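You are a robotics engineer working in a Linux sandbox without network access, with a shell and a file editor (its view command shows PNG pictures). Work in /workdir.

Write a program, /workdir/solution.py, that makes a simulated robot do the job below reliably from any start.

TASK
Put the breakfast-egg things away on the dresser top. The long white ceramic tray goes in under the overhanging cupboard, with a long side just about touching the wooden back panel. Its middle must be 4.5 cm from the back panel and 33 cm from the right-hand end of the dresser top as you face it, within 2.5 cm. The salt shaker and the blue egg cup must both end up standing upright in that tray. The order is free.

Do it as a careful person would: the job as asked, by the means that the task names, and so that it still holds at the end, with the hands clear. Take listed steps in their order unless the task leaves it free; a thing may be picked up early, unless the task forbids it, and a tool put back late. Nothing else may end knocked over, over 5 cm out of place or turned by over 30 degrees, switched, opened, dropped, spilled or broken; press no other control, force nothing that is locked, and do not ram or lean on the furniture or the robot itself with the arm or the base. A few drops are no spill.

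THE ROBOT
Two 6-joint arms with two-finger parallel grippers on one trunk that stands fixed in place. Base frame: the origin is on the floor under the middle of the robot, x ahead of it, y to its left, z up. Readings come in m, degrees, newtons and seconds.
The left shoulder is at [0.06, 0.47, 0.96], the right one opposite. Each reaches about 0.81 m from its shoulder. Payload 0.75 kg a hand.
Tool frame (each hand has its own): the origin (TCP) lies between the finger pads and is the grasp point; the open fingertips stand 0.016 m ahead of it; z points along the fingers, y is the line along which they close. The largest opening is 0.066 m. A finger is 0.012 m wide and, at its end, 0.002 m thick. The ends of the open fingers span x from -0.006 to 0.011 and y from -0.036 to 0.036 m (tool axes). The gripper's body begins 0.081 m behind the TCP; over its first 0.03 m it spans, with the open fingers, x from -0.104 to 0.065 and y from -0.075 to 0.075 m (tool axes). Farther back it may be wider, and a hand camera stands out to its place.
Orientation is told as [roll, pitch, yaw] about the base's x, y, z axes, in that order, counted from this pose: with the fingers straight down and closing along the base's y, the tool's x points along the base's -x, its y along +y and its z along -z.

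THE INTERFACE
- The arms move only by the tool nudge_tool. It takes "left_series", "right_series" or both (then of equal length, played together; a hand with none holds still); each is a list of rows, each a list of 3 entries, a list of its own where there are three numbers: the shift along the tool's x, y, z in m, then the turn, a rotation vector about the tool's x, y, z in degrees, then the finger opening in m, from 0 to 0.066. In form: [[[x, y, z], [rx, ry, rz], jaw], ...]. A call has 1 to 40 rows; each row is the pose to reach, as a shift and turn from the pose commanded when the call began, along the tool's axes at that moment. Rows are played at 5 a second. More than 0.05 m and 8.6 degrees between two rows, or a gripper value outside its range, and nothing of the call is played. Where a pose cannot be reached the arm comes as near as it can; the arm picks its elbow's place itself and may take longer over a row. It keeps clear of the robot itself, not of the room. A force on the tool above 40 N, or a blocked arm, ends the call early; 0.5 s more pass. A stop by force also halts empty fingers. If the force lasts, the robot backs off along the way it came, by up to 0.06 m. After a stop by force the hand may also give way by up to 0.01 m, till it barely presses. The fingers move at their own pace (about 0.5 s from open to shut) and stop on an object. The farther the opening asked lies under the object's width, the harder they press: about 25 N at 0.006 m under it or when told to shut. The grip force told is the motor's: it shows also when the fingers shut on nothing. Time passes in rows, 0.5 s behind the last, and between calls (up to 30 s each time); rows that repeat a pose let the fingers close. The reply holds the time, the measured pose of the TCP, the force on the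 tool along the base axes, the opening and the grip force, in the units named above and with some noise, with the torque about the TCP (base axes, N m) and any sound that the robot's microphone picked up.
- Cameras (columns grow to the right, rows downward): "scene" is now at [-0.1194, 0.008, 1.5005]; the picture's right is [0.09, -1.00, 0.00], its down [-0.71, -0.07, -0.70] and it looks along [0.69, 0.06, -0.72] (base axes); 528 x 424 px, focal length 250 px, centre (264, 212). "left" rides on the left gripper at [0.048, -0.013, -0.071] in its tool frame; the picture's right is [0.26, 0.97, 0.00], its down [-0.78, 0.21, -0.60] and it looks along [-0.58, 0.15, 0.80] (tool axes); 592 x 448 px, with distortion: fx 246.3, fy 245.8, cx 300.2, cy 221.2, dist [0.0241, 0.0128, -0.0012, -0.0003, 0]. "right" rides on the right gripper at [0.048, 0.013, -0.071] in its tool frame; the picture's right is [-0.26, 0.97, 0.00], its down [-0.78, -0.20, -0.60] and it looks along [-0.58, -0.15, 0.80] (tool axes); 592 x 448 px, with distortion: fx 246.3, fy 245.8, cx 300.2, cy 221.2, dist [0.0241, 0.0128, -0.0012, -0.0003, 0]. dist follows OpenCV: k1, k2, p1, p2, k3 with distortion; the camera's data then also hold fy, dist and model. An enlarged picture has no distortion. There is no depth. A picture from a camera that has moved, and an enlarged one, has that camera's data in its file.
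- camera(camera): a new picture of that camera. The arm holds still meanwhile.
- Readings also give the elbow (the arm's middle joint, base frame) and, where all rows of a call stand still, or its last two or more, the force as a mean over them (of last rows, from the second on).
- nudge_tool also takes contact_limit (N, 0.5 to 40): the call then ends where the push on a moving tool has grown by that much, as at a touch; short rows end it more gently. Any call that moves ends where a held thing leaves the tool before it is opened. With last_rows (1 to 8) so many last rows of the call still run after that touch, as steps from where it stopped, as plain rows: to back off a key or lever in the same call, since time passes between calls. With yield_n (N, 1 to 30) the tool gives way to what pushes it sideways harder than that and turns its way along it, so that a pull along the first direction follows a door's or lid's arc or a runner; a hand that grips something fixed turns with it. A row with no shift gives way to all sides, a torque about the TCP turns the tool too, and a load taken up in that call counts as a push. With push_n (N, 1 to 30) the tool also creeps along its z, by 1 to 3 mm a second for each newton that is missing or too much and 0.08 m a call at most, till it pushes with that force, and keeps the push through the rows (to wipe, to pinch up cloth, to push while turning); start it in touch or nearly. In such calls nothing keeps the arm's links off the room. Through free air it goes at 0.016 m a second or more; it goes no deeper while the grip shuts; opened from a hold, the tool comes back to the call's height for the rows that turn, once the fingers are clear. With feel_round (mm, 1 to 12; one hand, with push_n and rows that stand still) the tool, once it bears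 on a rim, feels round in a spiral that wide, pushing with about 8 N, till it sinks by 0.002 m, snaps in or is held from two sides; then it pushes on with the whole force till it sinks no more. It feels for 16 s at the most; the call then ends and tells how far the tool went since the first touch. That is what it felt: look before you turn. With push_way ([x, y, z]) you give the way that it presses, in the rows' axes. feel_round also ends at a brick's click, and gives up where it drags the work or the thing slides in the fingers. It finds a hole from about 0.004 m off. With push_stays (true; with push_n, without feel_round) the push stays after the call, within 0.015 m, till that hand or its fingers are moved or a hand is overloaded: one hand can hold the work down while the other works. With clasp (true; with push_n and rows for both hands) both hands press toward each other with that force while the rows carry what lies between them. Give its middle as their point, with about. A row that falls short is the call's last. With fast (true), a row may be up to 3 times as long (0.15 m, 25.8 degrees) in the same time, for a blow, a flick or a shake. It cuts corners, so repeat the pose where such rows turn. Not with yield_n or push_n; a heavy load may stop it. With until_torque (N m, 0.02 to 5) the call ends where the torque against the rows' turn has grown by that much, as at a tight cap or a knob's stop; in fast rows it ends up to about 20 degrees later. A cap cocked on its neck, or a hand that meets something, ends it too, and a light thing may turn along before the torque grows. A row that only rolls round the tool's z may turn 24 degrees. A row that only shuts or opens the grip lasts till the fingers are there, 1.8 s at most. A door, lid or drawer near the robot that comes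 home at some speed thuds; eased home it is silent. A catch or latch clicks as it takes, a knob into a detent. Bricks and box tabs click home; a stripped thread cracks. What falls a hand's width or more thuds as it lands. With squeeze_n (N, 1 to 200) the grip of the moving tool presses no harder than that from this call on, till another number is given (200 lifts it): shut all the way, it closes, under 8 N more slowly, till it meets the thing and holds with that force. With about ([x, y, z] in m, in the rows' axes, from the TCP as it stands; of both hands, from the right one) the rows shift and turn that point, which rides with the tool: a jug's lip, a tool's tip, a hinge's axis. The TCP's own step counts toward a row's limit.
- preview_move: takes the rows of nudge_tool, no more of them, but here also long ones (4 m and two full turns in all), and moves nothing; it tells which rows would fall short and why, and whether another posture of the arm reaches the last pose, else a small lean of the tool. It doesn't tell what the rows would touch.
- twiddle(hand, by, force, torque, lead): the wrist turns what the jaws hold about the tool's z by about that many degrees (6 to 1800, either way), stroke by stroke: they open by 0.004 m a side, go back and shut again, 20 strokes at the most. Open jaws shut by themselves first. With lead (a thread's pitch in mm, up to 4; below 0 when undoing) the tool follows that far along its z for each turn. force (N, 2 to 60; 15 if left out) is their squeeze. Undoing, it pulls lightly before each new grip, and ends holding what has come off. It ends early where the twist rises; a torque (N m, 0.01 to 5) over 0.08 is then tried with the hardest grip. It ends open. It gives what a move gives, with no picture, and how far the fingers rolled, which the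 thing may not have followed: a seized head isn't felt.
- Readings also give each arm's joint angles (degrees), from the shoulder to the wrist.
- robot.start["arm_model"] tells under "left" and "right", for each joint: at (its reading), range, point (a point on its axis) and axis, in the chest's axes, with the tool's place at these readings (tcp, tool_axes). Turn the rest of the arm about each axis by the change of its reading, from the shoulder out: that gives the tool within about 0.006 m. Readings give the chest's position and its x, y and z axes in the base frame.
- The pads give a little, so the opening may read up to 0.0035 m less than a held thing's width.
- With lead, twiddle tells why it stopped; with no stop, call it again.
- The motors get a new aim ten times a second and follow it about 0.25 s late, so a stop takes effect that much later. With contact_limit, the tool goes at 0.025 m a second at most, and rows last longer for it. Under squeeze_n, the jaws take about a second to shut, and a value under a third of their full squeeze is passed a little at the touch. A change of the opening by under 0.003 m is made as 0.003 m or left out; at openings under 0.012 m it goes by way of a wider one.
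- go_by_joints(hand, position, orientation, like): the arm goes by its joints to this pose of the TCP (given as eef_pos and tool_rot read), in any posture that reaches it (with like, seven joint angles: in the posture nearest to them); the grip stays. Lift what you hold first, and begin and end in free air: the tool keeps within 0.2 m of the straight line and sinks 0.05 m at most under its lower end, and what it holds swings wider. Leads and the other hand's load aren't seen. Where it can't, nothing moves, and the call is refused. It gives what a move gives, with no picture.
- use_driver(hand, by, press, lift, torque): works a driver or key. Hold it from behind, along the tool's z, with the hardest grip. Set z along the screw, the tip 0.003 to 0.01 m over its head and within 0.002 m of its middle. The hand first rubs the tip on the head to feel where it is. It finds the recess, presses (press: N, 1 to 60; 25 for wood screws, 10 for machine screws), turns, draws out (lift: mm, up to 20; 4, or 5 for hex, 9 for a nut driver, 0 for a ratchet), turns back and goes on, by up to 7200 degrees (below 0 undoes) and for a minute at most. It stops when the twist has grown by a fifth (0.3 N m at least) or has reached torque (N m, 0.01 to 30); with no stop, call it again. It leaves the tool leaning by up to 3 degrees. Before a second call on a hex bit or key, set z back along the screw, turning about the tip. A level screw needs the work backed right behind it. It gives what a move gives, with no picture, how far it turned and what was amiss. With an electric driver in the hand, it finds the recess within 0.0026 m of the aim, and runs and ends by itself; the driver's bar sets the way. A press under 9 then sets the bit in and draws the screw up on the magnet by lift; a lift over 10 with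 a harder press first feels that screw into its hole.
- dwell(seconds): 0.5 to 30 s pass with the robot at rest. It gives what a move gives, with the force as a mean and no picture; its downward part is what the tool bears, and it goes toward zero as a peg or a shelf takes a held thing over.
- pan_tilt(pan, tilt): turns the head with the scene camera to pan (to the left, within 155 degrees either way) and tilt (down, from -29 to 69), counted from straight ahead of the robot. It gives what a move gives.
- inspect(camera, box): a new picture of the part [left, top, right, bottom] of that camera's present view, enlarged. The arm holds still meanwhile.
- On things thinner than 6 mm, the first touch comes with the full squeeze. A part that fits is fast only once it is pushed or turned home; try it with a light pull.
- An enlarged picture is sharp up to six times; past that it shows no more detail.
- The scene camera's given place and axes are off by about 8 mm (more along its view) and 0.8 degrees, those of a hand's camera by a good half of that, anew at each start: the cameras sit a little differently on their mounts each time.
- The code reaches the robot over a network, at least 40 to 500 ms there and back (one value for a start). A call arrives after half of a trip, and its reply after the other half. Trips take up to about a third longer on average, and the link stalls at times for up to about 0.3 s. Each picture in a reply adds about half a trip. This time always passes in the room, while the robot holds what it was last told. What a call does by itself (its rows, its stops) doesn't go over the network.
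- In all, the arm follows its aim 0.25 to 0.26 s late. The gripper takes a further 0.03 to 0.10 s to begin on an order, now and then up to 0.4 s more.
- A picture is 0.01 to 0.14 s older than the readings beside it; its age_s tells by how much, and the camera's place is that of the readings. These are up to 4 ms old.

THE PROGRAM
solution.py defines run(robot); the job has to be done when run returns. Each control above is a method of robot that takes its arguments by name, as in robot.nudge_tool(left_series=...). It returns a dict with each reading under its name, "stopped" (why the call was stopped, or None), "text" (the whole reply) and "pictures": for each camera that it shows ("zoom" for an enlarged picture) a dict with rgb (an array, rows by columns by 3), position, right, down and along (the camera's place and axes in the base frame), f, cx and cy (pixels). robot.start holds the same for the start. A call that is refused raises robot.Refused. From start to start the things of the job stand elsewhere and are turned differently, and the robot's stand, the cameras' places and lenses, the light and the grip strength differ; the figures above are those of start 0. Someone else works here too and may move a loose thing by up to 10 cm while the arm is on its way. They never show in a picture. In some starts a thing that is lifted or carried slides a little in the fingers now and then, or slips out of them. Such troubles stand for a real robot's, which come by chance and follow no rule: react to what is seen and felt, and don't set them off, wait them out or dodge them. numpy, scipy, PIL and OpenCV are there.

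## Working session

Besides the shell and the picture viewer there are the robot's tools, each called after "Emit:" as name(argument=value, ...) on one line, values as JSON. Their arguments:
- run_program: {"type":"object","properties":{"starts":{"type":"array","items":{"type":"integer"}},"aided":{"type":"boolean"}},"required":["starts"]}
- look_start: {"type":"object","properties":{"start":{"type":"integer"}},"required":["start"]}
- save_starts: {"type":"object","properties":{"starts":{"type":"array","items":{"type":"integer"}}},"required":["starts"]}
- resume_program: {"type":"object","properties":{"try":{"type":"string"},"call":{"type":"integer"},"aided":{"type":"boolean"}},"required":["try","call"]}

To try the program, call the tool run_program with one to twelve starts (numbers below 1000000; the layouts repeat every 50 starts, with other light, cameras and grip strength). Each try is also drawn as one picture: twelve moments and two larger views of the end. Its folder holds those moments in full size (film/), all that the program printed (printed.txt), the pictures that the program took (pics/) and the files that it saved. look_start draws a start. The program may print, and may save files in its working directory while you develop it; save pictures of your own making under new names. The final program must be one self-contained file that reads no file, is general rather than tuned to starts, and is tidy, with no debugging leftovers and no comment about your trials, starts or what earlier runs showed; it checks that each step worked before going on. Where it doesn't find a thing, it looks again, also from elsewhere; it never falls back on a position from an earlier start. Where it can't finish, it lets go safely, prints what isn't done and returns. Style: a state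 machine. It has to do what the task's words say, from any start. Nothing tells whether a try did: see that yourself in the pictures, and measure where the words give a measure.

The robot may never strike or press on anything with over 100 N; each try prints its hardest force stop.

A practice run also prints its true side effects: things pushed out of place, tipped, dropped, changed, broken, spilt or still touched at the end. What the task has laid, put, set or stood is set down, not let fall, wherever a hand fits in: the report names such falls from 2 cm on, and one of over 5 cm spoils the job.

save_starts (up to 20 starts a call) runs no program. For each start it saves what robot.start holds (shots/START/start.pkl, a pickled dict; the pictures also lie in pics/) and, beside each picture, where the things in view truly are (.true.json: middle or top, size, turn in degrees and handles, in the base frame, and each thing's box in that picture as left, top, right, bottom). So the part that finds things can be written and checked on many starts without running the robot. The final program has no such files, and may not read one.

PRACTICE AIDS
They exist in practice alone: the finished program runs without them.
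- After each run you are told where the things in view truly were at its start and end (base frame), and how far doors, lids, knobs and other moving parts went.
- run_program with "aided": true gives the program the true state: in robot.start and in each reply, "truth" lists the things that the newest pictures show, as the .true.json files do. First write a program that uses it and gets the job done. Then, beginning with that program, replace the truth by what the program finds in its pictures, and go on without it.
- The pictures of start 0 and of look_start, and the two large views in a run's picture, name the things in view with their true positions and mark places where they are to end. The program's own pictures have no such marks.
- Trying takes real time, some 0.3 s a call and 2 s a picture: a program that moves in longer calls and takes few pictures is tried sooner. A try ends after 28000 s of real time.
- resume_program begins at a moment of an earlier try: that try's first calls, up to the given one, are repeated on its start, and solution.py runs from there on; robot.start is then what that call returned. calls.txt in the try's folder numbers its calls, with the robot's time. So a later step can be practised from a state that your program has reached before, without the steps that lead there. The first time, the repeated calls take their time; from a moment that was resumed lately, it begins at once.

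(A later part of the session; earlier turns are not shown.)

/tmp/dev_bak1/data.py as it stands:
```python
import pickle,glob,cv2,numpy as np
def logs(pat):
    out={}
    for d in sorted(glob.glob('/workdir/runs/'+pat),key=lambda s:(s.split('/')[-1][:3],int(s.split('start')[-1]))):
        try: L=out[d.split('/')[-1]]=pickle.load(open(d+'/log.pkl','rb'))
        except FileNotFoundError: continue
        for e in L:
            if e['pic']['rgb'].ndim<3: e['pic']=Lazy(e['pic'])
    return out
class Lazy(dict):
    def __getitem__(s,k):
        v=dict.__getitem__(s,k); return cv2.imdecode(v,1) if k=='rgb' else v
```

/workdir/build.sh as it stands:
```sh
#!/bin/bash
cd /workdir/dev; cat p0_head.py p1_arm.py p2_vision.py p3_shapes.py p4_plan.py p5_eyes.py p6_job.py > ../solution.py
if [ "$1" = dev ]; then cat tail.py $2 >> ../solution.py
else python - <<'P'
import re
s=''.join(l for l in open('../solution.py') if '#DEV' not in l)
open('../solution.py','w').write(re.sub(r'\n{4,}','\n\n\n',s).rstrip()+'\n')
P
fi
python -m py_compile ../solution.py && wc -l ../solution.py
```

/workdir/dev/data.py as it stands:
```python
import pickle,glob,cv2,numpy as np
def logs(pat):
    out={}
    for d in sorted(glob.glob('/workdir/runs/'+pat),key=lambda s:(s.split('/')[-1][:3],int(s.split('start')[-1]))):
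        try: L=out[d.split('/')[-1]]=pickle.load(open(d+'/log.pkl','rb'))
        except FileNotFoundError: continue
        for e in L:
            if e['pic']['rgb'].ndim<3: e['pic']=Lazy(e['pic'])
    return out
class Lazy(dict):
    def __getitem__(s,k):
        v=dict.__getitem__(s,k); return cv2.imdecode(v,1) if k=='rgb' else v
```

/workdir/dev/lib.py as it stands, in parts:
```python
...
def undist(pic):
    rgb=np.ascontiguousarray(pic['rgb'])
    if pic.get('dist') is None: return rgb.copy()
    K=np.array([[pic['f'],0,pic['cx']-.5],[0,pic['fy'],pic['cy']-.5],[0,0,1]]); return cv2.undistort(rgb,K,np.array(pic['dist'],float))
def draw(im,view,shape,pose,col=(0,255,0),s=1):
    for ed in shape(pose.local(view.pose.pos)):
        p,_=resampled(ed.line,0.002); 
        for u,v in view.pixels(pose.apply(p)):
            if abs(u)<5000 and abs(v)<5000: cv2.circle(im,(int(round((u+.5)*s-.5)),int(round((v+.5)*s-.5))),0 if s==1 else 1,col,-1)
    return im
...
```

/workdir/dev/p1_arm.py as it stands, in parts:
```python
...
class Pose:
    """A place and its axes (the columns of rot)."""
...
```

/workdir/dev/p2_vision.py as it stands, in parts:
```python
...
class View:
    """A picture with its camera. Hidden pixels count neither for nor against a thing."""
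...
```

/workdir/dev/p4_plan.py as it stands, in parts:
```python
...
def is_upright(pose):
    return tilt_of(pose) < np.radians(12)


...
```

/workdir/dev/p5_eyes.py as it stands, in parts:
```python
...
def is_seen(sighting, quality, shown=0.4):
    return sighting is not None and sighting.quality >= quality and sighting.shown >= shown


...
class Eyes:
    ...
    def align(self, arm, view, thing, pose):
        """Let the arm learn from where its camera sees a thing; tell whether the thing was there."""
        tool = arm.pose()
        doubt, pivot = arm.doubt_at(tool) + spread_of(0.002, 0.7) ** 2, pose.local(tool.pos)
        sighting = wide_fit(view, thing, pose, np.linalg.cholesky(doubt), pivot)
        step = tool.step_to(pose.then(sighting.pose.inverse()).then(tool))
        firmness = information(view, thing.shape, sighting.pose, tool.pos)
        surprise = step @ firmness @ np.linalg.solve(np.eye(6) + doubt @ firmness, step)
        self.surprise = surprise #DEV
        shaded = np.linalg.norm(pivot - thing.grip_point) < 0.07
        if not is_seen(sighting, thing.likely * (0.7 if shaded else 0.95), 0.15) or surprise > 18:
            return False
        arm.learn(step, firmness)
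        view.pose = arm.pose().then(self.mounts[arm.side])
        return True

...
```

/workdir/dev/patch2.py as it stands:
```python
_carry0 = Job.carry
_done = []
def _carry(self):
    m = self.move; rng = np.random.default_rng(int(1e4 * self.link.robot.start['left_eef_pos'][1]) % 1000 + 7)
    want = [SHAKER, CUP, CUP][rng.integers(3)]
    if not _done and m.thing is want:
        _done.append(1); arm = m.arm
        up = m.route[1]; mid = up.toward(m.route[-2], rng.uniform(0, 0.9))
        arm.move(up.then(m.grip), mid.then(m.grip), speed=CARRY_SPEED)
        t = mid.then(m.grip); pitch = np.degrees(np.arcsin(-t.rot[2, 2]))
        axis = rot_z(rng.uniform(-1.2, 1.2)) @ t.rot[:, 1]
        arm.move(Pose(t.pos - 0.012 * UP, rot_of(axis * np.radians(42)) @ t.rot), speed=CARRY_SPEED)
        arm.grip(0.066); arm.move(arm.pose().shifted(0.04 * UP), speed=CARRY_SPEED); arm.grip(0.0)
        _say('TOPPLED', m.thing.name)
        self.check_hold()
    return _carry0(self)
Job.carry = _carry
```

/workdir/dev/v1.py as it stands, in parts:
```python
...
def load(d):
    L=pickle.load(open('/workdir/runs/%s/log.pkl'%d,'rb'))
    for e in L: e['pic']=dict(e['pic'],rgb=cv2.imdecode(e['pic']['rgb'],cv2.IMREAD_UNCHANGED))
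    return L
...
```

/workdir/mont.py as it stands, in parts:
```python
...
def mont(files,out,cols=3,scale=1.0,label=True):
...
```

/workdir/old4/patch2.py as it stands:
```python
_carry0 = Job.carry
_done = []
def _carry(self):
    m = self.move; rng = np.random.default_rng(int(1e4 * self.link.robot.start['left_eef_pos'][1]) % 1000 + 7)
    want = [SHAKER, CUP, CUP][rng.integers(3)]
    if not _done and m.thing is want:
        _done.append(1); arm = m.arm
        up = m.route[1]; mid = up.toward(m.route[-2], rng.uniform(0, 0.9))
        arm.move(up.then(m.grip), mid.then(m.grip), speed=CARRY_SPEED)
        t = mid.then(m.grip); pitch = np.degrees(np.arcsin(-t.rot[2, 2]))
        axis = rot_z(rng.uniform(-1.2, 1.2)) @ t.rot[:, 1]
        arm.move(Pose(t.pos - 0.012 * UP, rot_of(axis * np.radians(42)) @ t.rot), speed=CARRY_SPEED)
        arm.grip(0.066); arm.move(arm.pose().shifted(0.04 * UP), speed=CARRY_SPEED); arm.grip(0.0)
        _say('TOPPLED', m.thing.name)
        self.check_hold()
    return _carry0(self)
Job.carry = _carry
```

Emit:
run_program(starts=[73,74,77,78], aided=true)

```text
start 73: the program ran to its end; ended at 268 s after 200 calls; force stops 0; side effects: none; picture: runs/029_start73/film.png
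truly, at the start (base frame, m): boiled potato dish middle [0.535, 0.097, 0.902], turned 0.0 degrees; dresser top top [0.536, 0.4, 0.89], turned -90.0 degrees; salt shaker middle [0.382, -0.076, 0.934], turned -148.0 degrees; egg cup middle [0.485, -0.098, 0.916], turned -66.0 degrees; sugar caddy lid middle [0.582, 0.73, 0.995], turned to -0.0 degrees (shut 0.0, open 100.0); flour caddy lid middle [0.583, 0.88, 1.045], turned to -0.0 degrees (shut 0.0, open 100.0); sugar caddy middle [0.585, 0.73, 0.94], turned -90.0 degrees; pasta caddy lid middle [0.582, 0.58, 1.015], turned to -0.0 degrees (shut 0.0, open 100.0); flour caddy middle [0.585, 0.88, 0.965], turned -90.0 degrees; pasta caddy middle [0.585, 0.58, 0.95], turned -90.0 degrees; left dresser drawer middle [0.476, 0.7, 0.774], slid to 0.0 (shut 0.0, open 0.272); saucer middle [0.634, 0.699, 1.274], turned -93.0 degrees; saucer middle [0.634, 0.699, 1.281], turned -93.0 degrees; saucer middle [0.634, 0.699, 1.288], turned -93.0 degrees; green coffee cup middle [0.591, 0.56, 1.292], turned -91.0 degrees; saucer middle [0.634, 0.699, 1.295], turned -93.0 degrees
truly, at the end (base frame, m): boiled potato dish middle [0.722, 0.107, 0.902], turned 1.0 degrees; dresser top top [0.536, 0.4, 0.89], turned -90.0 degrees; salt shaker middle [0.724, 0.13, 0.939], turned -122.0 degrees; egg cup middle [0.724, 0.049, 0.921], turned -25.0 degrees; pasta caddy lid middle [0.582, 0.58, 1.015], turned to -0.0 degrees (shut 0.0, open 100.0); tea caddy lid middle [0.582, 0.43, 0.995], turned to -0.0 degrees (shut 0.0, open 100.0); pasta caddy middle [0.585, 0.58, 0.95], turned -90.0 degrees; tea caddy middle [0.585, 0.43, 0.94], turned -90.0 degrees; green coffee cup middle [0.591, 0.56, 1.292], turned -91.0 degrees; sugar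 caddy lid middle [0.582, 0.73, 0.995], turned to -0.0 degrees (shut 0.0, open 100.0); sugar caddy middle [0.585, 0.73, 0.94], turned -90.0 degrees; left dresser drawer middle [0.476, 0.7, 0.774], slid to 0.0 (shut 0.0, open 0.272); saucer middle [0.634, 0.699, 1.274], turned -93.0 degrees
truly, parts that move: sugar caddy lid turns from 0 (shut) to 100 (open) degrees: -0 at the start, -0 to -0 on the way, -0 at the end; flour caddy lid turns from 0 (shut) to 100 (open) degrees: -0 at the start, -0 to -0 on the way, -0 at the end; pasta caddy lid turns from 0 (shut) to 100 (open) degrees: -0 at the start, -0 to -0 on the way, -0 at the end; left dresser drawer slides from 0 (shut) to 272 (open) mm: 0 at the start, 0 to 0 on the way, 0 at the end; tea caddy lid turns from 0 (shut) to 100 (open) degrees: -0 at the start, -0 to -0 on the way, -0 at the end; right dresser drawer slides from 0 (shut) to 272 (open) mm: 0 at the start, 0 to 0 on the way, 0 at the end
CARRY: the egg cup is not in the fingers
The tray is in its place, with the salt shaker and the egg cup standing in it.

start 74: the program ran to its end; ended at 855 s after 549 calls; force stops 0; side effects: salt shaker tipped; picture: runs/029_start74/film.png
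truly, at the start (base frame, m): boiled potato dish middle [0.467, 0.166, 0.902], turned 0.0 degrees; dresser top top [0.536, 0.45, 0.89], turned -90.0 degrees; salt shaker middle [0.419, 0.019, 0.934], turned 142.0 degrees; egg cup middle [0.555, -0.035, 0.916], turned -32.0 degrees; right dresser drawer middle [0.476, 0.15, 0.774], slid to 0.0 (shut 0.0, open 0.272); wine glass middle [0.601, 0.183, 1.334], turned -103.0 degrees; wine glass middle [0.601, 0.292, 1.334], turned -104.0 degrees; wine glass middle [0.598, 0.082, 1.334], turned -77.0 degrees; wine glass middle [0.598, 0.39, 1.334], turned -95.0 degrees; wine glass middle [0.602, -0.018, 1.334], turned -81.0 degrees; tea caddy lid middle [0.697, 0.48, 0.995], turned to -0.0 degrees (shut 0.0, open 100.0)
truly, at the end (base frame, m): boiled potato dish middle [0.412, 0.021, 0.902], turned 1.0 degrees; dresser top top [0.536, 0.45, 0.89], turned -90.0 degrees; salt shaker middle [0.421, -0.05, 0.925], turned 100.0 degrees; egg cup middle [0.413, 0.045, 0.921], turned -52.0 degrees; green coffee cup middle [0.591, 0.61, 1.292], turned -91.0 degrees; wine glass middle [0.598, 0.39, 1.334], turned -95.0 degrees; tea caddy lid middle [0.697, 0.48, 0.995], turned to -0.0 degrees (shut 0.0, open 100.0); left dresser drawer middle [0.476, 0.75, 0.774], slid to 0.0 (shut 0.0, open 0.272); pasta caddy lid middle [0.697, 0.63, 1.015], turned to -0.0 degrees (shut 0.0, open 100.0)
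truly, parts that move: right dresser drawer slides from 0 (shut) to 272 (open) mm: 0 at the start, 0 to 0 on the way, 0 at the end; tea caddy lid turns from 0 (shut) to 100 (open) degrees: -0 at the start, -0 to -0 on the way, -0 at the end; left dresser drawer slides from 0 (shut) to 272 (open) mm: 0 at the start, 0 to 0 on the way, 0 at the end; pasta caddy lid turns from 0 (shut) to 100 (open) degrees: -0 at the start, -0 to -0 on the way, -0 at the end
CARRY: the salt shaker is not in the fingers
APPROACH: the hand does not see the salt shaker where it was
APPROACH: the hand does not see the salt shaker where it was
APPROACH: the hand does not see the salt shaker where it was
APPROACH: the hand does not see the salt shaker where it was
APPROACH: the hand does not see the salt shaker where it was
APPROACH: the hand does not see the salt shaker where it was
APPROACH: the hand does not see the salt shaker where it was
APPROACH: the hand does not see the salt shaker where it was
APPROACH: the hand does not see the salt shaker where it was
APPROACH: the hand does not see the salt shaker where it was
APPROACH: the hand does not see the salt shaker where it was
Not done: the salt shaker does not stand in the tray.
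Not done: the tray is not in its place.

start 77: the program ran to its end; ended at 295 s after 268 calls; force stops 0; side effects: egg cup tipped; picture: runs/029_start77/film.png
truly, at the start (base frame, m): boiled potato dish middle [0.48, 0.072, 0.902], turned 0.0 degrees; dresser top top [0.536, 0.4, 0.89], turned -90.0 degrees; salt shaker middle [0.362, 0.006, 0.934], turned -24.0 degrees; egg cup middle [0.549, -0.083, 0.916], turned 15.0 degrees; right dresser drawer middle [0.476, 0.1, 0.774], slid to 0.0 (shut 0.0, open 0.272); wine glass middle [0.601, 0.242, 1.334], turned -104.0 degrees; wine glass middle [0.601, 0.133, 1.334], turned -103.0 degrees; tea caddy lid middle [0.593, 0.43, 0.995], turned to -0.0 degrees (shut 0.0, open 100.0); wine glass middle [0.602, -0.068, 1.334], turned -81.0 degrees; wine glass middle [0.598, 0.34, 1.334], turned -95.0 degrees; wine glass middle [0.598, 0.032, 1.334], turned -77.0 degrees; tea caddy middle [0.596, 0.43, 0.94], turned -90.0 degrees
truly, at the end (base frame, m): boiled potato dish middle [0.48, 0.072, 0.902], turned 0.0 degrees; dresser top top [0.536, 0.4, 0.89], turned -90.0 degrees; salt shaker middle [0.484, 0.097, 0.939], turned -9.0 degrees; egg cup middle [0.609, -0.129, 0.912], turned -36.0 degrees; pasta caddy lid middle [0.593, 0.58, 1.015], turned to -0.0 degrees (shut 0.0, open 100.0); tea caddy lid middle [0.593, 0.43, 0.995], turned to -0.0 degrees (shut 0.0, open 100.0); pasta caddy middle [0.596, 0.58, 0.95], turned -90.0 degrees; tea caddy middle [0.596, 0.43, 0.94], turned -90.0 degrees; green coffee cup middle [0.591, 0.56, 1.292], turned -91.0 degrees; sugar caddy lid middle [0.593, 0.73, 0.995], turned to -0.0 degrees (shut 0.0, open 100.0); left dresser drawer middle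 [0.476, 0.7, 0.774], slid to 0.0 (shut 0.0, open 0.272); sugar caddy middle [0.596, 0.73, 0.94], turned -90.0 degrees
truly, parts that move: right dresser drawer slides from 0 (shut) to 272 (open) mm: 0 at the start, 0 to 0 on the way, 0 at the end; tea caddy lid turns from 0 (shut) to 100 (open) degrees: -0 at the start, -0 to -0 on the way, -0 at the end; pasta caddy lid turns from 0 (shut) to 100 (open) degrees: -0 at the start, -0 to -0 on the way, -0 at the end; sugar caddy lid turns from 0 (shut) to 100 (open) degrees: -0 at the start, -0 to -0 on the way, -0 at the end; left dresser drawer slides from 0 (shut) to 272 (open) mm: 0 at the start, 0 to 0 on the way, 0 at the end
CARRY: the egg cup is not in the fingers
CHOOSE: no safe move was found
CHOOSE: no safe move was found
CHOOSE: no safe move was found
CHOOSE: no safe move was found
CHOOSE: no safe move was found
CHOOSE: no safe move was found
CHOOSE: no safe move was found
CHOOSE: no safe move was found
CHOOSE: no safe move was found
CHOOSE: no safe move was found
CHOOSE: no safe move was found
Not done: the egg cup does not stand in the tray.
Not done: the tray is not in its place.

start 78: the program ran to its end; ended at 253 s after 163 calls; force stops 0; side effects: none; picture: runs/029_start78/film.png
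truly, at the start (base frame, m): boiled potato dish middle [0.489, 0.032, 0.902], turned 0.0 degrees; dresser top top [0.536, 0.4, 0.89], turned -90.0 degrees; salt shaker middle [0.382, -0.025, 0.934], turned 71.0 degrees; egg cup middle [0.544, -0.139, 0.916], turned 154.0 degrees; right dresser drawer middle [0.476, 0.1, 0.774], slid to 0.0 (shut 0.0, open 0.272); wine glass middle [0.601, 0.133, 1.334], turned -103.0 degrees; wine glass middle [0.601, 0.242, 1.334], turned -104.0 degrees; wine glass middle [0.598, 0.032, 1.334], turned -77.0 degrees; wine glass middle [0.602, -0.068, 1.334], turned -81.0 degrees; tea caddy lid middle [0.647, 0.378, 0.995], turned to -0.0 degrees (shut 0.0, open 100.0); wine glass middle [0.598, 0.34, 1.334], turned -95.0 degrees; tea caddy middle [0.65, 0.378, 0.94], turned -90.0 degrees
truly, at the end (base frame, m): boiled potato dish middle [0.722, 0.111, 0.902], turned 1.0 degrees; dresser top top [0.536, 0.4, 0.89], turned -90.0 degrees; salt shaker middle [0.721, 0.143, 0.939], turned 101.0 degrees; egg cup middle [0.724, 0.056, 0.921], turned -179.0 degrees; pasta caddy lid middle [0.647, 0.528, 1.015], turned to -0.0 degrees (shut 0.0, open 100.0); green coffee cup middle [0.591, 0.56, 1.292], turned -91.0 degrees; pasta caddy middle [0.65, 0.528, 0.95], turned -90.0 degrees; left dresser drawer middle [0.476, 0.7, 0.774], slid to 0.0 (shut 0.0, open 0.272); tea caddy lid middle [0.647, 0.378, 0.995], turned to -0.0 degrees (shut 0.0, open 100.0); sugar caddy lid middle [0.647, 0.678, 0.995], turned to -0.0 degrees (shut 0.0, open 100.0); tea caddy middle [0.65, 0.378, 0.94], turned -90.0 degrees; sugar caddy middle [0.65, 0.678, 0.94], turned -90.0 degrees
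truly, parts that move: right dresser drawer slides from 0 (shut) to 272 (open) mm: 0 at the start, 0 to 0 on the way, 0 at the end; tea caddy lid turns from 0 (shut) to 100 (open) degrees: -0 at the start, -0 to -0 on the way, -0 at the end; pasta caddy lid turns from 0 (shut) to 100 (open) degrees: -0 at the start, -0 to -0 on the way, -0 at the end; left dresser drawer slides from 0 (shut) to 272 (open) mm: 0 at the start, 0 to 0 on the way, 0 at the end; sugar caddy lid turns from 0 (shut) to 100 (open) degrees: -0 at the start, -0 to -0 on the way, -0 at the end
CARRY: the salt shaker is not in the fingers
The tray is in its place, with the salt shaker and the egg cup standing in it.
```

```bash
cd /workdir; grep -v "  #.*\(locate\|moved_things\)" runs/029_start74/dev.txt | sed -n 25,175p | cut -c1-170
```

```text
  40.1   #18 in_hand q0.43 gap37.7 same
  43.8   move l [430.4 96.6 976.0] err [-0.5 0.0 -3.8] rot0.5 bend78 F [11.2, -13.0, -3.7]
  48.3   move l [430.4 96.6 964.0] err [2.3 1.3 -0.1] rot0.5 bend61 F [-9.4, 5.1, -0.2]
  52.0   move l [432.9 98.1 1003.9] err [0.6 0.6 2.0] rot0.3 bend55 F [0.4, -0.3, -8.1]
  53.7 TOPPLED salt shaker
  53.7 RECOVER
  56.7   move l [434.8 102.8 1015.0] err [-1.2 -0.9 1.5] rot0.2 bend54 F [-1.5, -0.6, -8.6]
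  61.4   move l [260.0 520.0 1080.0] err [-1.8 0.5 -0.5] rot0.3 bend107 F [9.7, -0.3, 3.1]
  61.4 SURVEY
  61.4   = tray [-305.9 333.7 12.5] tilt0 yaw-2.3 err [-0.9 0.2 0.5] trueyaw -3.0
  61.4   = salt shaker [-333.7 264.4 40.3] tilt36 yaw-169.4 err [-34.7 3.9 5.3] trueyaw 99.0
  61.4   = egg cup [-211.8 137.8 26.0] tilt0 yaw-0.5 err [-1.8 0.3 0.0] trueyaw -32.0
  61.4 CHOOSE
  61.4   PLAN tray/l p45 az-92>-89 n2 [403.9 24.6 890.0] c1.1 cpu4
  61.4 APPROACH
  84.8   move l [495.3 270.4 1015.0] err [-1.2 -4.5 -2.5] rot0.5 bend71 F [-18.3, 1.5, -3.6]
  84.8   #36 align tray q0.78 s0.57 chi1.6 [-1.1 2.5 -0.8] rot1.6
  89.0   move l [493.5 214.3 958.9] err [-0.2 1.2 -0.8] rot0.9 bend73 F [-4.8, 3.1, 2.7]
  89.0   #38 align tray q0.76 s0.48 chi0.3 [0.0 0.5 -0.7] rot0.1
  92.5   move l [492.2 175.5 920.0] err [1.0 -0.4 0.2] rot0.2 bend72 F [-15.9, 6.9, 1.3]
  92.5   #40 align tray q0.66 s0.34 chi3.0 [0.4 -0.7 -2.0] rot0.5
  92.5 GRIP
  96.2 SLIDE
  99.5   move l [468.1 104.2 920.0] err [0.7 1.1 0.0] rot0.2 bend71 F [-13.6, 10.2, 0.9]
  99.5   #42 slide_to tray q0.79 s0.74 at [429.0 99.6 890.1] d [0.4 1.7 0.1] tilt0 yaw-1.8
 103.9   move l [443.5 32.0 920.0] err [0.8 -0.2 -0.0] rot0.3 bend66 F [-3.4, 4.7, 2.9]
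 103.9   #45 slide_to tray q0.76 s0.73 at [405.2 23.8 890.0] d [0.4 -0.6 -0.0] tilt0 yaw0.2
 103.9 RELEASE
 110.0   move l [441.2 126.6 1015.0] err [0.8 0.2 -0.4] rot0.2 bend74 F [17.6, -8.8, -0.4]
 115.9   move l [260.0 520.0 1080.0] err [-1.3 -1.3 -2.3] rot0.3 bend107 F [1.1, -1.4, -8.8]
 115.9 SURVEY
 115.9   = tray [-354.2 189.7 12.5] tilt0 yaw-0.2 err [-1.2 0.2 0.5] trueyaw 1.0
 115.9   = salt shaker [-349.4 119.8 38.3] tilt76 yaw-10.4 err [-5.4 1.3 3.3] trueyaw 100.0
 115.9   = egg cup [-211.7 137.8 26.0] tilt0 yaw-0.5 err [-1.7 0.3 0.0] trueyaw -32.0
 115.9 CHOOSE
 115.9   PLAN egg cup/l p34 az-61>-81 n4 [404.6 50.3 895.0] c2.1 cpu20
 115.9 APPROACH
 154.2   move l [484.9 84.7 1015.0] err [-1.8 -1.1 3.0] rot0.4 bend80 F [-13.9, 7.9, -1.3]
 154.2   #64 align cup q0.70 s1.00 chi1.3 [0.6 -2.1 1.2] rot1.3
 159.0   move l [525.2 13.4 959.8] err [0.5 -1.0 -2.1] rot0.5 bend61 F [-15.1, 12.7, 0.4]
 159.0   #66 align cup q0.66 s1.00 chi1.0 [-0.2 2.6 0.2] rot0.2
 162.6   move l [547.7 -26.3 929.0] err [-0.8 -1.0 -0.3] rot0.2 bend45 F [-19.6, 16.4, 1.4]
 162.6   #68 align cup q0.49 s1.00 chi0.2 [-0.3 0.5 -0.4] rot0.1
 162.6 GRIP
 167.0   #70 in_hand q0.49 gap38.9 tcp in item [0.1 -0.2 38.5] swing 0.6
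 167.0 CARRY
 169.3   move l [538.7 -21.7 964.5] err [0.5 -0.4 -6.9] rot0.5 bend46 F [17.7, -13.1, -6.0]
 169.3   #71 in_hand q0.55 gap38.9 same
 172.5   move l [471.5 14.2 964.5] err [2.3 1.5 -0.9] rot0.7 bend70 F [16.1, -13.7, -4.2]
 172.5   #73 in_hand q0.51 gap38.9 same
 175.8   move l [404.4 50.2 964.5] err [1.8 1.7 0.5] rot0.5 bend87 F [12.6, -12.6, -4.2]
 175.8   #75 in_hand q0.51 gap38.9 same
 175.8   #75 align tray q0.81 s0.25 chi0.3 [-0.5 -0.2 0.8] rot0.1
 178.0   move l [404.4 50.2 964.5] err [-0.7 1.3 -0.1] rot0.3 bend87 F [-0.5, 2.4, 3.3]
 178.0 SET_DOWN
 180.5   move l [404.4 50.2 927.5] err [0.8 -1.2 6.2] rot0.8 bend89 F [3.2, 0.1, 8.9]
 180.5   #77 in_hand q0.39 gap38.9 same
 180.5 RELEASE
 186.9   move l [383.8 170.6 1015.0] err [-1.2 0.5 2.8] rot0.6 bend103 F [12.5, -8.5, -2.8]
 192.2   move l [260.0 520.0 1080.0] err [-3.6 -1.1 -0.1] rot0.2 bend107 F [-7.8, -3.1, -9.2]
 192.2 SURVEY
 192.2   = tray [-353.7 190.2 12.5] tilt0 yaw0.5 err [-0.7 0.7 0.5] trueyaw 1.0
 192.2   = salt shaker [-349.1 119.7 38.1] tilt76 yaw-9.9 err [-5.1 1.2 3.1] trueyaw 100.0
 192.2   = egg cup [-352.7 214.1 31.0] tilt0 yaw-0.5 err [-0.7 0.6 0.0] trueyaw -52.0
 192.2 CHOOSE
 192.2   PLAN salt shaker/l p26 az-9>-90 n5 [513.8 80.6 911.0] c5.3 cpu9
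 192.2 APPROACH
 218.9   move l [249.4 -18.9 1015.0] err [-1.7 -2.7 -5.8] rot0.4 bend73 F [-0.3, -4.5, 5.4]
 218.9   #95 align shaker q0.32 s1.00 chi1.7 [0.1 1.6 0.8] rot1.1
 225.5   move l [366.4 -38.3 957.4] err [-2.0 -1.6 0.6] rot0.2 bend64 F [-6.2, 17.3, 2.2]
 225.5   #97 align shaker q0.43 s1.00 chi0.4 [-2.4 0.1 0.9] rot0.1
 230.0   move l [415.2 -46.4 933.4] err [0.2 -0.5 -0.2] rot0.4 bend56 F [-7.4, 15.4, 1.6]
 230.0   #99 align shaker q0.18 s0.55 chi2.4 REJECTED
 230.0 SETBACK the hand does not see the salt shaker where it was
 230.0 RECOVER
 238.4   move l [252.0 -19.6 1015.0] err [0.8 -0.0 -2.6] rot0.6 bend73 F [2.4, -14.7, -3.2]
 243.7   move l [260.0 520.0 1080.0] err [-2.3 0.3 0.8] rot0.4 bend106 F [-7.1, -4.0, -8.5]
 243.7 SURVEY
 243.7   = tray [-353.7 190.0 12.5] tilt0 yaw0.5 err [-0.7 0.5 0.5] trueyaw 1.0
 243.7   = salt shaker [-349.1 119.8 38.1] tilt77 yaw-9.7 err [-5.1 1.3 3.1] trueyaw 100.0
 243.7   = egg cup [-352.5 214.2 31.0] tilt0 yaw-0.5 err [-0.5 0.7 0.0] trueyaw -52.0
 243.7 CHOOSE
 243.7   PLAN salt shaker/l p27 az-9>-90 n5 [514.4 20.6 911.0] c11.0 cpu7
 243.7 APPROACH
 269.3   move l [255.4 -20.4 1015.0] err [-1.1 -1.1 -2.0] rot0.4 bend74 F [0.0, -3.4, 5.1]
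 269.3   #117 align shaker q0.34 s1.00 chi4.2 [-16.2 4.9 -0.7] rot2.1
 272.7   move l [255.4 -20.4 1015.0] err [-0.8 1.3 -0.3] rot0.9 bend74 F [-1.7, 0.5, -6.8]
 272.7   #119 align shaker q0.38 s1.00 chi0.1 [1.5 0.3 -0.2] rot0.1
 278.5   move l [366.8 -38.5 958.1] err [-1.0 -0.8 1.5] rot0.3 bend65 F [-5.9, 17.7, 0.7]
 278.5   #120 align shaker q0.46 s1.00 chi3.8 [2.2 5.4 2.9] rot1.6
 280.9   move l [366.8 -38.5 958.1] err [0.7 -0.4 -1.3] rot0.2 bend63 F [-4.1, 19.4, 0.0]
 280.9   #122 align shaker q0.44 s1.00 chi0.9 [1.1 0.3 -0.3] rot0.3
 284.0   move l [415.3 -46.3 933.3] err [-0.4 -0.3 0.9] rot0.1 bend55 F [-8.3, 19.4, 1.1]
 284.0   #123 align shaker q0.42 s0.83 chi5.1 [-4.6 -0.3 3.5] rot0.2
 286.9   move l [415.3 -46.3 933.3] err [-0.5 -0.5 -0.2] rot0.2 bend55 F [-9.5, 18.4, 3.5]
 286.9   #125 align shaker q0.18 s0.77 chi3.7 REJECTED
 286.9 SETBACK the hand does not see the salt shaker where it was
 286.9 RECOVER
 294.8   move l [255.5 -21.3 1015.0] err [0.2 0.9 -2.8] rot0.6 bend71 F [2.1, -13.1, -4.2]
 300.1   move l [260.0 520.0 1080.0] err [-1.9 2.4 1.1] rot0.4 bend107 F [-6.7, -5.0, -8.7]
 300.1 START
 302.2   move l [260.0 520.0 1080.0] err [0.5 -1.3 -0.6] rot0.6 bend107 F [10.6, 1.4, 3.3]
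 302.2   #126 calibrate <l q0.56 s1.00 at [4.1 -4.8 -2.1] d [4.1 -4.8 -2.1] tilt0 yaw0.0
 304.7   move r [260.0 -420.0 1080.0] err [0.0 0.0 2.2] rot0.4 bend107 F [-8.7, -0.5, -11.6]
 304.7   #127 calibrate <l q0.73 s1.00 at [-3.4 -7.8 6.0] d [-3.4 -7.8 6.0] tilt0 yaw0.0
 306.4   #130 _spot_on_top tray q0.62 s1.00 at [402.6 26.1 896.1] d [-5.4 -1.9 6.1] tilt0 yaw-0.0
 306.4   #130 _spot_on_top tray q0.72 s1.00 at [403.7 26.4 893.4] d [1.1 0.3 -2.6] tilt0 yaw0.2
 306.4   dresser [758.6 -160.7 890.0] 0.39 q0.72 caddies [-115.0 610.0]
 306.4 SURVEY
 306.4   = tray [-354.1 189.6 12.5] tilt0 yaw0.1 err [-1.1 0.1 0.5] trueyaw 1.0
 306.4   = salt shaker [-349.8 119.7 38.3] tilt78 yaw-9.6 err [-5.8 1.2 3.3] trueyaw 100.0
 306.4   = egg cup [-352.7 213.3 31.0] tilt0 yaw-0.4 err [-0.7 -0.2 0.0] trueyaw -52.0
 306.4 CHOOSE
 306.4   PLAN salt shaker/l p28 az-9>-90 n5 [512.7 22.6 911.0] c13.4 cpu7
 306.4 APPROACH
 333.5   move l [258.6 -19.1 1015.0] err [-0.3 -0.6 -0.3] rot0.3 bend74 F [-0.3, -2.2, 5.8]
 333.5   #147 align shaker q0.40 s1.00 chi2.4 [-11.8 6.0 -1.0] rot2.0
 336.7   move l [258.6 -19.1 1015.0] err [0.9 0.4 -1.9] rot0.5 bend73 F [-2.8, 15.8, -0.2]
 336.7   #149 align shaker q0.39 s1.00 chi0.2 [-0.8 0.2 0.2] rot0.4
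 342.3   move l [364.7 -36.4 958.9] err [1.7 -0.2 -1.5] rot0.4 bend65 F [-6.3, 17.4, 1.7]
 342.3   #150 align shaker q0.48 s1.00 chi3.3 [0.6 5.7 2.7] rot1.6
 344.5   move l [364.7 -36.4 958.9] err [-2.7 1.4 -2.1] rot0.4 bend63 F [-4.5, 19.6, 0.6]
 344.5   #152 align shaker q0.46 s1.00 chi1.0 [0.8 -0.1 -0.0] rot0.4
 347.6   move l [412.9 -44.2 933.5] err [-1.0 -0.5 0.6] rot0.3 bend56 F [-8.7, 18.6, 2.1]
 347.6   #153 align shaker q0.41 s0.82 chi3.9 [-2.5 -0.4 3.5] rot0.2
 350.5   move l [412.9 -44.2 933.5] err [-1.3 -1.3 0.7] rot0.3 bend56 F [-7.9, 16.1, 3.3]
 350.5   #155 align shaker q0.16 s0.72 chi1.3 REJECTED
 350.5 SETBACK the hand does not see the salt shaker where it was
 350.5 RECOVER
 358.2   move l [259.2 -20.2 1015.0] err [0.4 0.1 -0.6] rot0.2 bend71 F [2.5, -13.7, -4.7]
 363.5   move l [260.0 520.0 1080.0] err [-1.5 -1.0 2.3] rot0.7 bend107 F [-6.6, -3.5, -9.6]
 363.5 SURVEY
 363.5   = tray [-353.7 189.7 12.5] tilt0 yaw0.7 err [-0.7 0.2 0.5] trueyaw 1.0
 363.5   = salt shaker [-349.5 119.7 38.0] tilt77 yaw-9.3 err [-5.5 1.2 3.0] trueyaw 100.0
 363.5   = egg cup [-352.5 213.7 31.0] tilt0 yaw-0.4 err [-0.5 0.2 0.0] trueyaw -52.0
 363.5 CHOOSE
 363.5   PLAN salt shaker/l p27 az-9>-90 n5 [512.7 22.6 911.0] c16.5 cpu8
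 363.5 APPROACH
 389.8   move l [255.6 -19.4 1015.0] err [0.4 -0.8 -1.5] rot0.1 bend74 F [-1.4, -3.2, 6.1]
 389.8   #175 align shaker q0.38 s1.00 chi4.1 [-14.4 5.6 -1.0] rot2.4
 393.2   move l [255.6 -19.4 1015.0] err [1.3 0.1 -0.4] rot0.4 bend73 F [-2.7, 17.1, -1.0]
 393.2   #177 align shaker q0.40 s1.00 chi0.2 [0.3 -0.0 -0.3] rot0.3
 398.9   move l [364.8 -36.6 958.4] err [0.9 0.3 -4.1] rot0.5 bend66 F [-5.8, 17.0, 1.9]
 398.9   #178 align shaker q0.48 s1.00 chi4.5 [0.8 6.8 3.0] rot2.1
 401.3   move l [364.8 -36.6 958.4] err [-0.8 0.5 -2.0] rot0.2 bend62 F [-4.7, 19.8, 0.7]
 401.3   #180 align shaker q0.46 s1.00 chi1.5 [0.7 -0.1 0.0] rot0.5
 404.4   move l [413.2 -44.2 933.3] err [-1.9 -0.5 0.3] rot0.7 bend56 F [-8.1, 19.2, 2.3]
 404.4   #181 align shaker q0.18 s0.82 chi2.7 REJECTED
 404.4 SETBACK the hand does not see the salt shaker where it was
 404.4 RECOVER
 412.3   move l [253.1 -18.9 1015.0] err [0.3 -0.5 -0.9] rot0.3 bend70 F [1.8, -13.1, -3.2]
```

View /workdir/runs/029_start74/film.png

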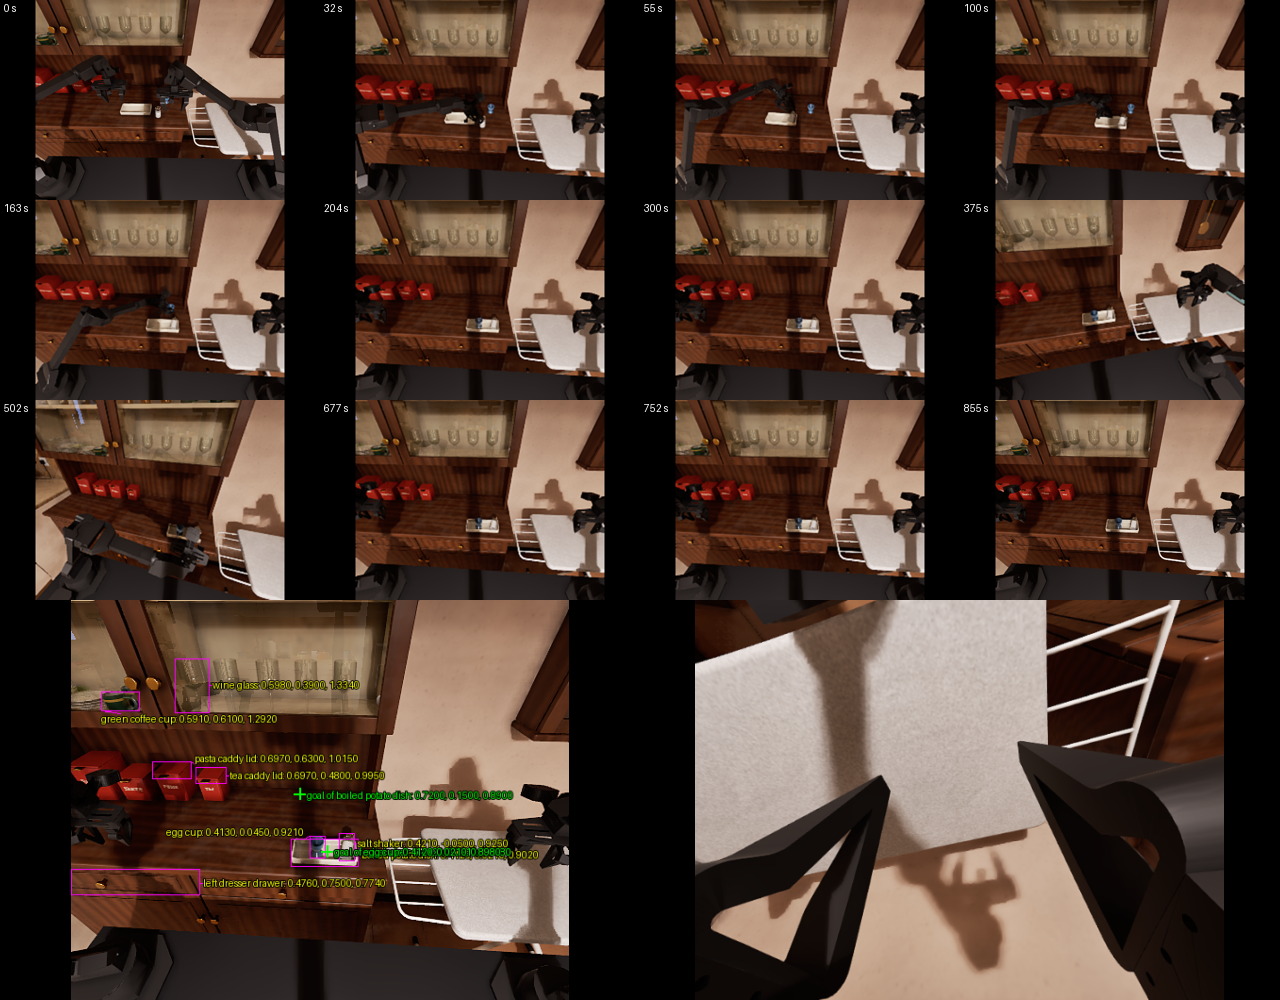

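```bash
cd /workdir/dev; cat v1.py | head -30; cat ../mont.py 2>/dev/null | head -20; cat mont.py 2>/dev/null | head -20; sed -n 20,40p lib.py
```

```text
from lib import *
import pickle
def load(d):
    L=pickle.load(open('/workdir/runs/%s/log.pkl'%d,'rb'))
    for e in L: e['pic']=dict(e['pic'],rgb=cv2.imdecode(e['pic']['rgb'],cv2.IMREAD_UNCHANGED))
    return L
if __name__=='__main__':
    ims=[]
    for d,n in (('013_start19',33),('013_start19',32),('013_start15',42)):
        e=load(d)[n]; ims.append(shot(e,half=0.05,size=400)); print([ (round(f['q'],2),round(f['shown'],2)) for f in e['fits']])
    cv2.imwrite('/workdir/m.png',np.hstack(ims)[...,::-1])
import sys,numpy as np
from PIL import Image,ImageDraw
def mont(files,out,cols=3,scale=1.0,label=True):
    ims=[Image.open(f).convert('RGB') if isinstance(f,str) else Image.fromarray(f) for f in files]
    w=int(max(i.width for i in ims)*scale);h=int(max(i.height for i in ims)*scale)
    rows=(len(ims)+cols-1)//cols
    M=Image.new('RGB',(w*min(cols,len(ims)),h*rows))
    for k,i in enumerate(ims):
        i=i.resize((int(i.width*scale),int(i.height*scale)),Image.LANCZOS)
        if label and isinstance(files[k],str): ImageDraw.Draw(i).text((3,3),'/'.join(files[k].split('/')[-3:]),fill=(0,255,0))
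        M.paste(i,((k%cols)*w,(k//cols)*h))
    M.save(out)
if __name__=='__main__':
    mont(sys.argv[4:],sys.argv[1],int(sys.argv[2]),float(sys.argv[3]))
        for u,v in view.pixels(pose.apply(p)):
            if abs(u)<5000 and abs(v)<5000: cv2.circle(im,(int(round((u+.5)*s-.5)),int(round((v+.5)*s-.5))),0 if s==1 else 1,col,-1)
    return im
def crop(pic,view,shape,pose,half,size=300,mid=None):
    im=undist(pic); c=view.pixels(pose.apply(np.array(mid if mid is not None else [0,0,0.03])))
    w=half/view.pixel_size(pose.pos); s=size/2/w
    M=np.array([[s,0,size/2-s*c[0]],[0,s,size/2-s*c[1]]]); out=cv2.warpAffine(im,M,(size,size),flags=cv2.INTER_CUBIC)
    out=(255*(out/255.)**0.75).astype(np.uint8)
    for ed in shape(pose.local(view.pose.pos)):
        p,_=resampled(ed.line,half/18)
        for u,v in view.pixels(pose.apply(p))*s+M[:,2]:
            if abs(u)<5000 and abs(v)<5000: cv2.circle(out,(int(round(u)),int(round(v))),1,(0,255,0),-1)
    return out

I3=Pose(np.zeros(3),np.eye(3))
def mounts(L):
    M={}
    for h in('left','right'):
        es=[e for e in L if e['tag']=='finger' and e['cam']==h]
        if not es: continue
        e=es[0]; v=View(e['pic']); v.pose=tool_pose(e).inverse().then(v.pose)
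```

```bash
cd /workdir/dev; sed -n 40,70p lib.py; cat > t3.py <<'P'
from v1 import *
L=load('029_start74'); ims=[]
for n in (95,97,99,123,125,155):
    e=L[n]; f=max([f for f in e['fits'] if 'align' in f['by']],key=lambda f:f['q']); v=View(e['pic']); v.pose=Pose(*f['cam'])
    im=undist(e['pic']); im=(255*(im/255.)**0.7).astype(np.uint8)
    draw(im,v,shaker_shape,Pose(*f['guess']),(255,0,0)); draw(im,v,shaker_shape,Pose(*f['pose'])); ims.append(im)
mont(ims,'/workdir/m.png',3,0.85)
P
python t3.py
```

```text
        e=es[0]; v=View(e['pic']); v.pose=tool_pose(e).inverse().then(v.pose)
        s=fit(v,fingers_shape(e['r'][h+'_finger_gap']),I3,0.007,0.05); M[h]=s.pose.inverse().then(v.pose); M[h+'s']=s
    return M
def hand_view(e,M,margin=4):
    v=View(e['pic'])
    if e['cam']!='scene':
        T=tool_pose(e); v.pose=T.then(M[e['cam']])
        for f in both_fingers(FINGER_CORNERS,e['r'][e['cam']+'_finger_gap']): v.hide(T.apply(f),margin)
    return v

SHAPES={'salt':shaker_shape,'cup':cup_shape,'tray':tray_shape}
def true_camera(L):
    from scipy.optimize import least_squares
    obs=[]
    for t in SHAPES:
        e=[e for e in L if e['tag']=='z'+t][0]; v=View(e['pic']); p=true_pose(e,t)
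        s=fit(v,SHAPES[t],p,[0.012,0.012,0.003 if t=='tray' else 0.0002],[0.3,0.3,1])
        for q in ([[a*.0425,b*.1,.012] for a in(-1,1) for b in(-1,1)] if t=='tray' else [[0,0,.026]]*2):
            obs.append((p.apply(np.array(q)),unit(v.pose.local(s.pose.apply(np.array(q))))))
    P,R=map(np.array,zip(*obs)); c0=v.pose
    cam=lambda d:Pose(c0.pos+d[:3]*0.008,rot_of(d[3:]*0.012)@c0.rot)
    r=least_squares(lambda d:np.r_[((unit(cam(d).local(P))-R)/0.0007).ravel(),d],np.zeros(6))
    return cam(r.x),r

def grid(xs,ys,step,z):
    g=np.mgrid[xs[0]:xs[1]:step,ys[0]:ys[1]:step].reshape(2,-1).T; return np.column_stack([g,np.full(len(g),z)])

SH={'cup_shape':cup_shape,'shaker_shape':shaker_shape,'tray_shape':tray_shape}
def view_of(e,hide=False):
    v=View(e['pic'])
    if e['fits']: v.pose=Pose(*e['fits'][0]['cam'])
```

View /workdir/m.png

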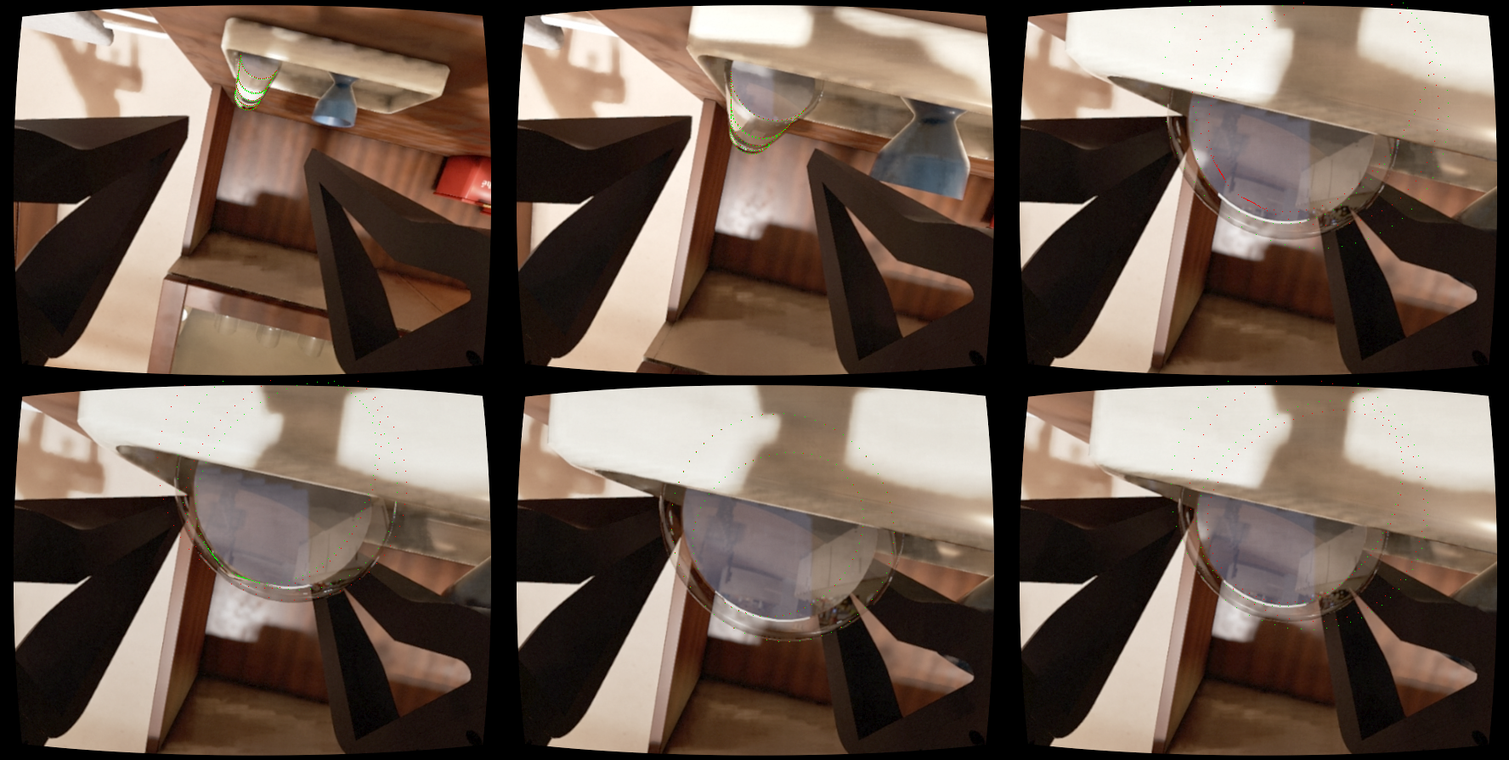

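```bash
cd /workdir/dev; python - <<'P'
p='p5_eyes.py'; s=open(p).read()
old="""        shaded = np.linalg.norm(pivot - thing.grip_point) < 0.07
        if not is_seen(sighting, thing.likely * (0.7 if shaded else 0.95), 0.15) or surprise > 18:
"""
new="""        leeway = 0.95
        if np.linalg.norm(pivot - thing.grip_point) < 0.07:  # shaded by the hand, or lying half behind the tray's wall
            leeway = 0.7 if is_upright(pose) else 0.45
        if not is_seen(sighting, leeway * thing.likely, 0.15) or surprise > 18:
"""
assert old in s
open(p,'w').write(s.replace(old,new))
P
cd ..; ./build.sh dev patch2.py; awk 'length>120' dev/p?_*.py
```

```text
1717 ../solution.py
```

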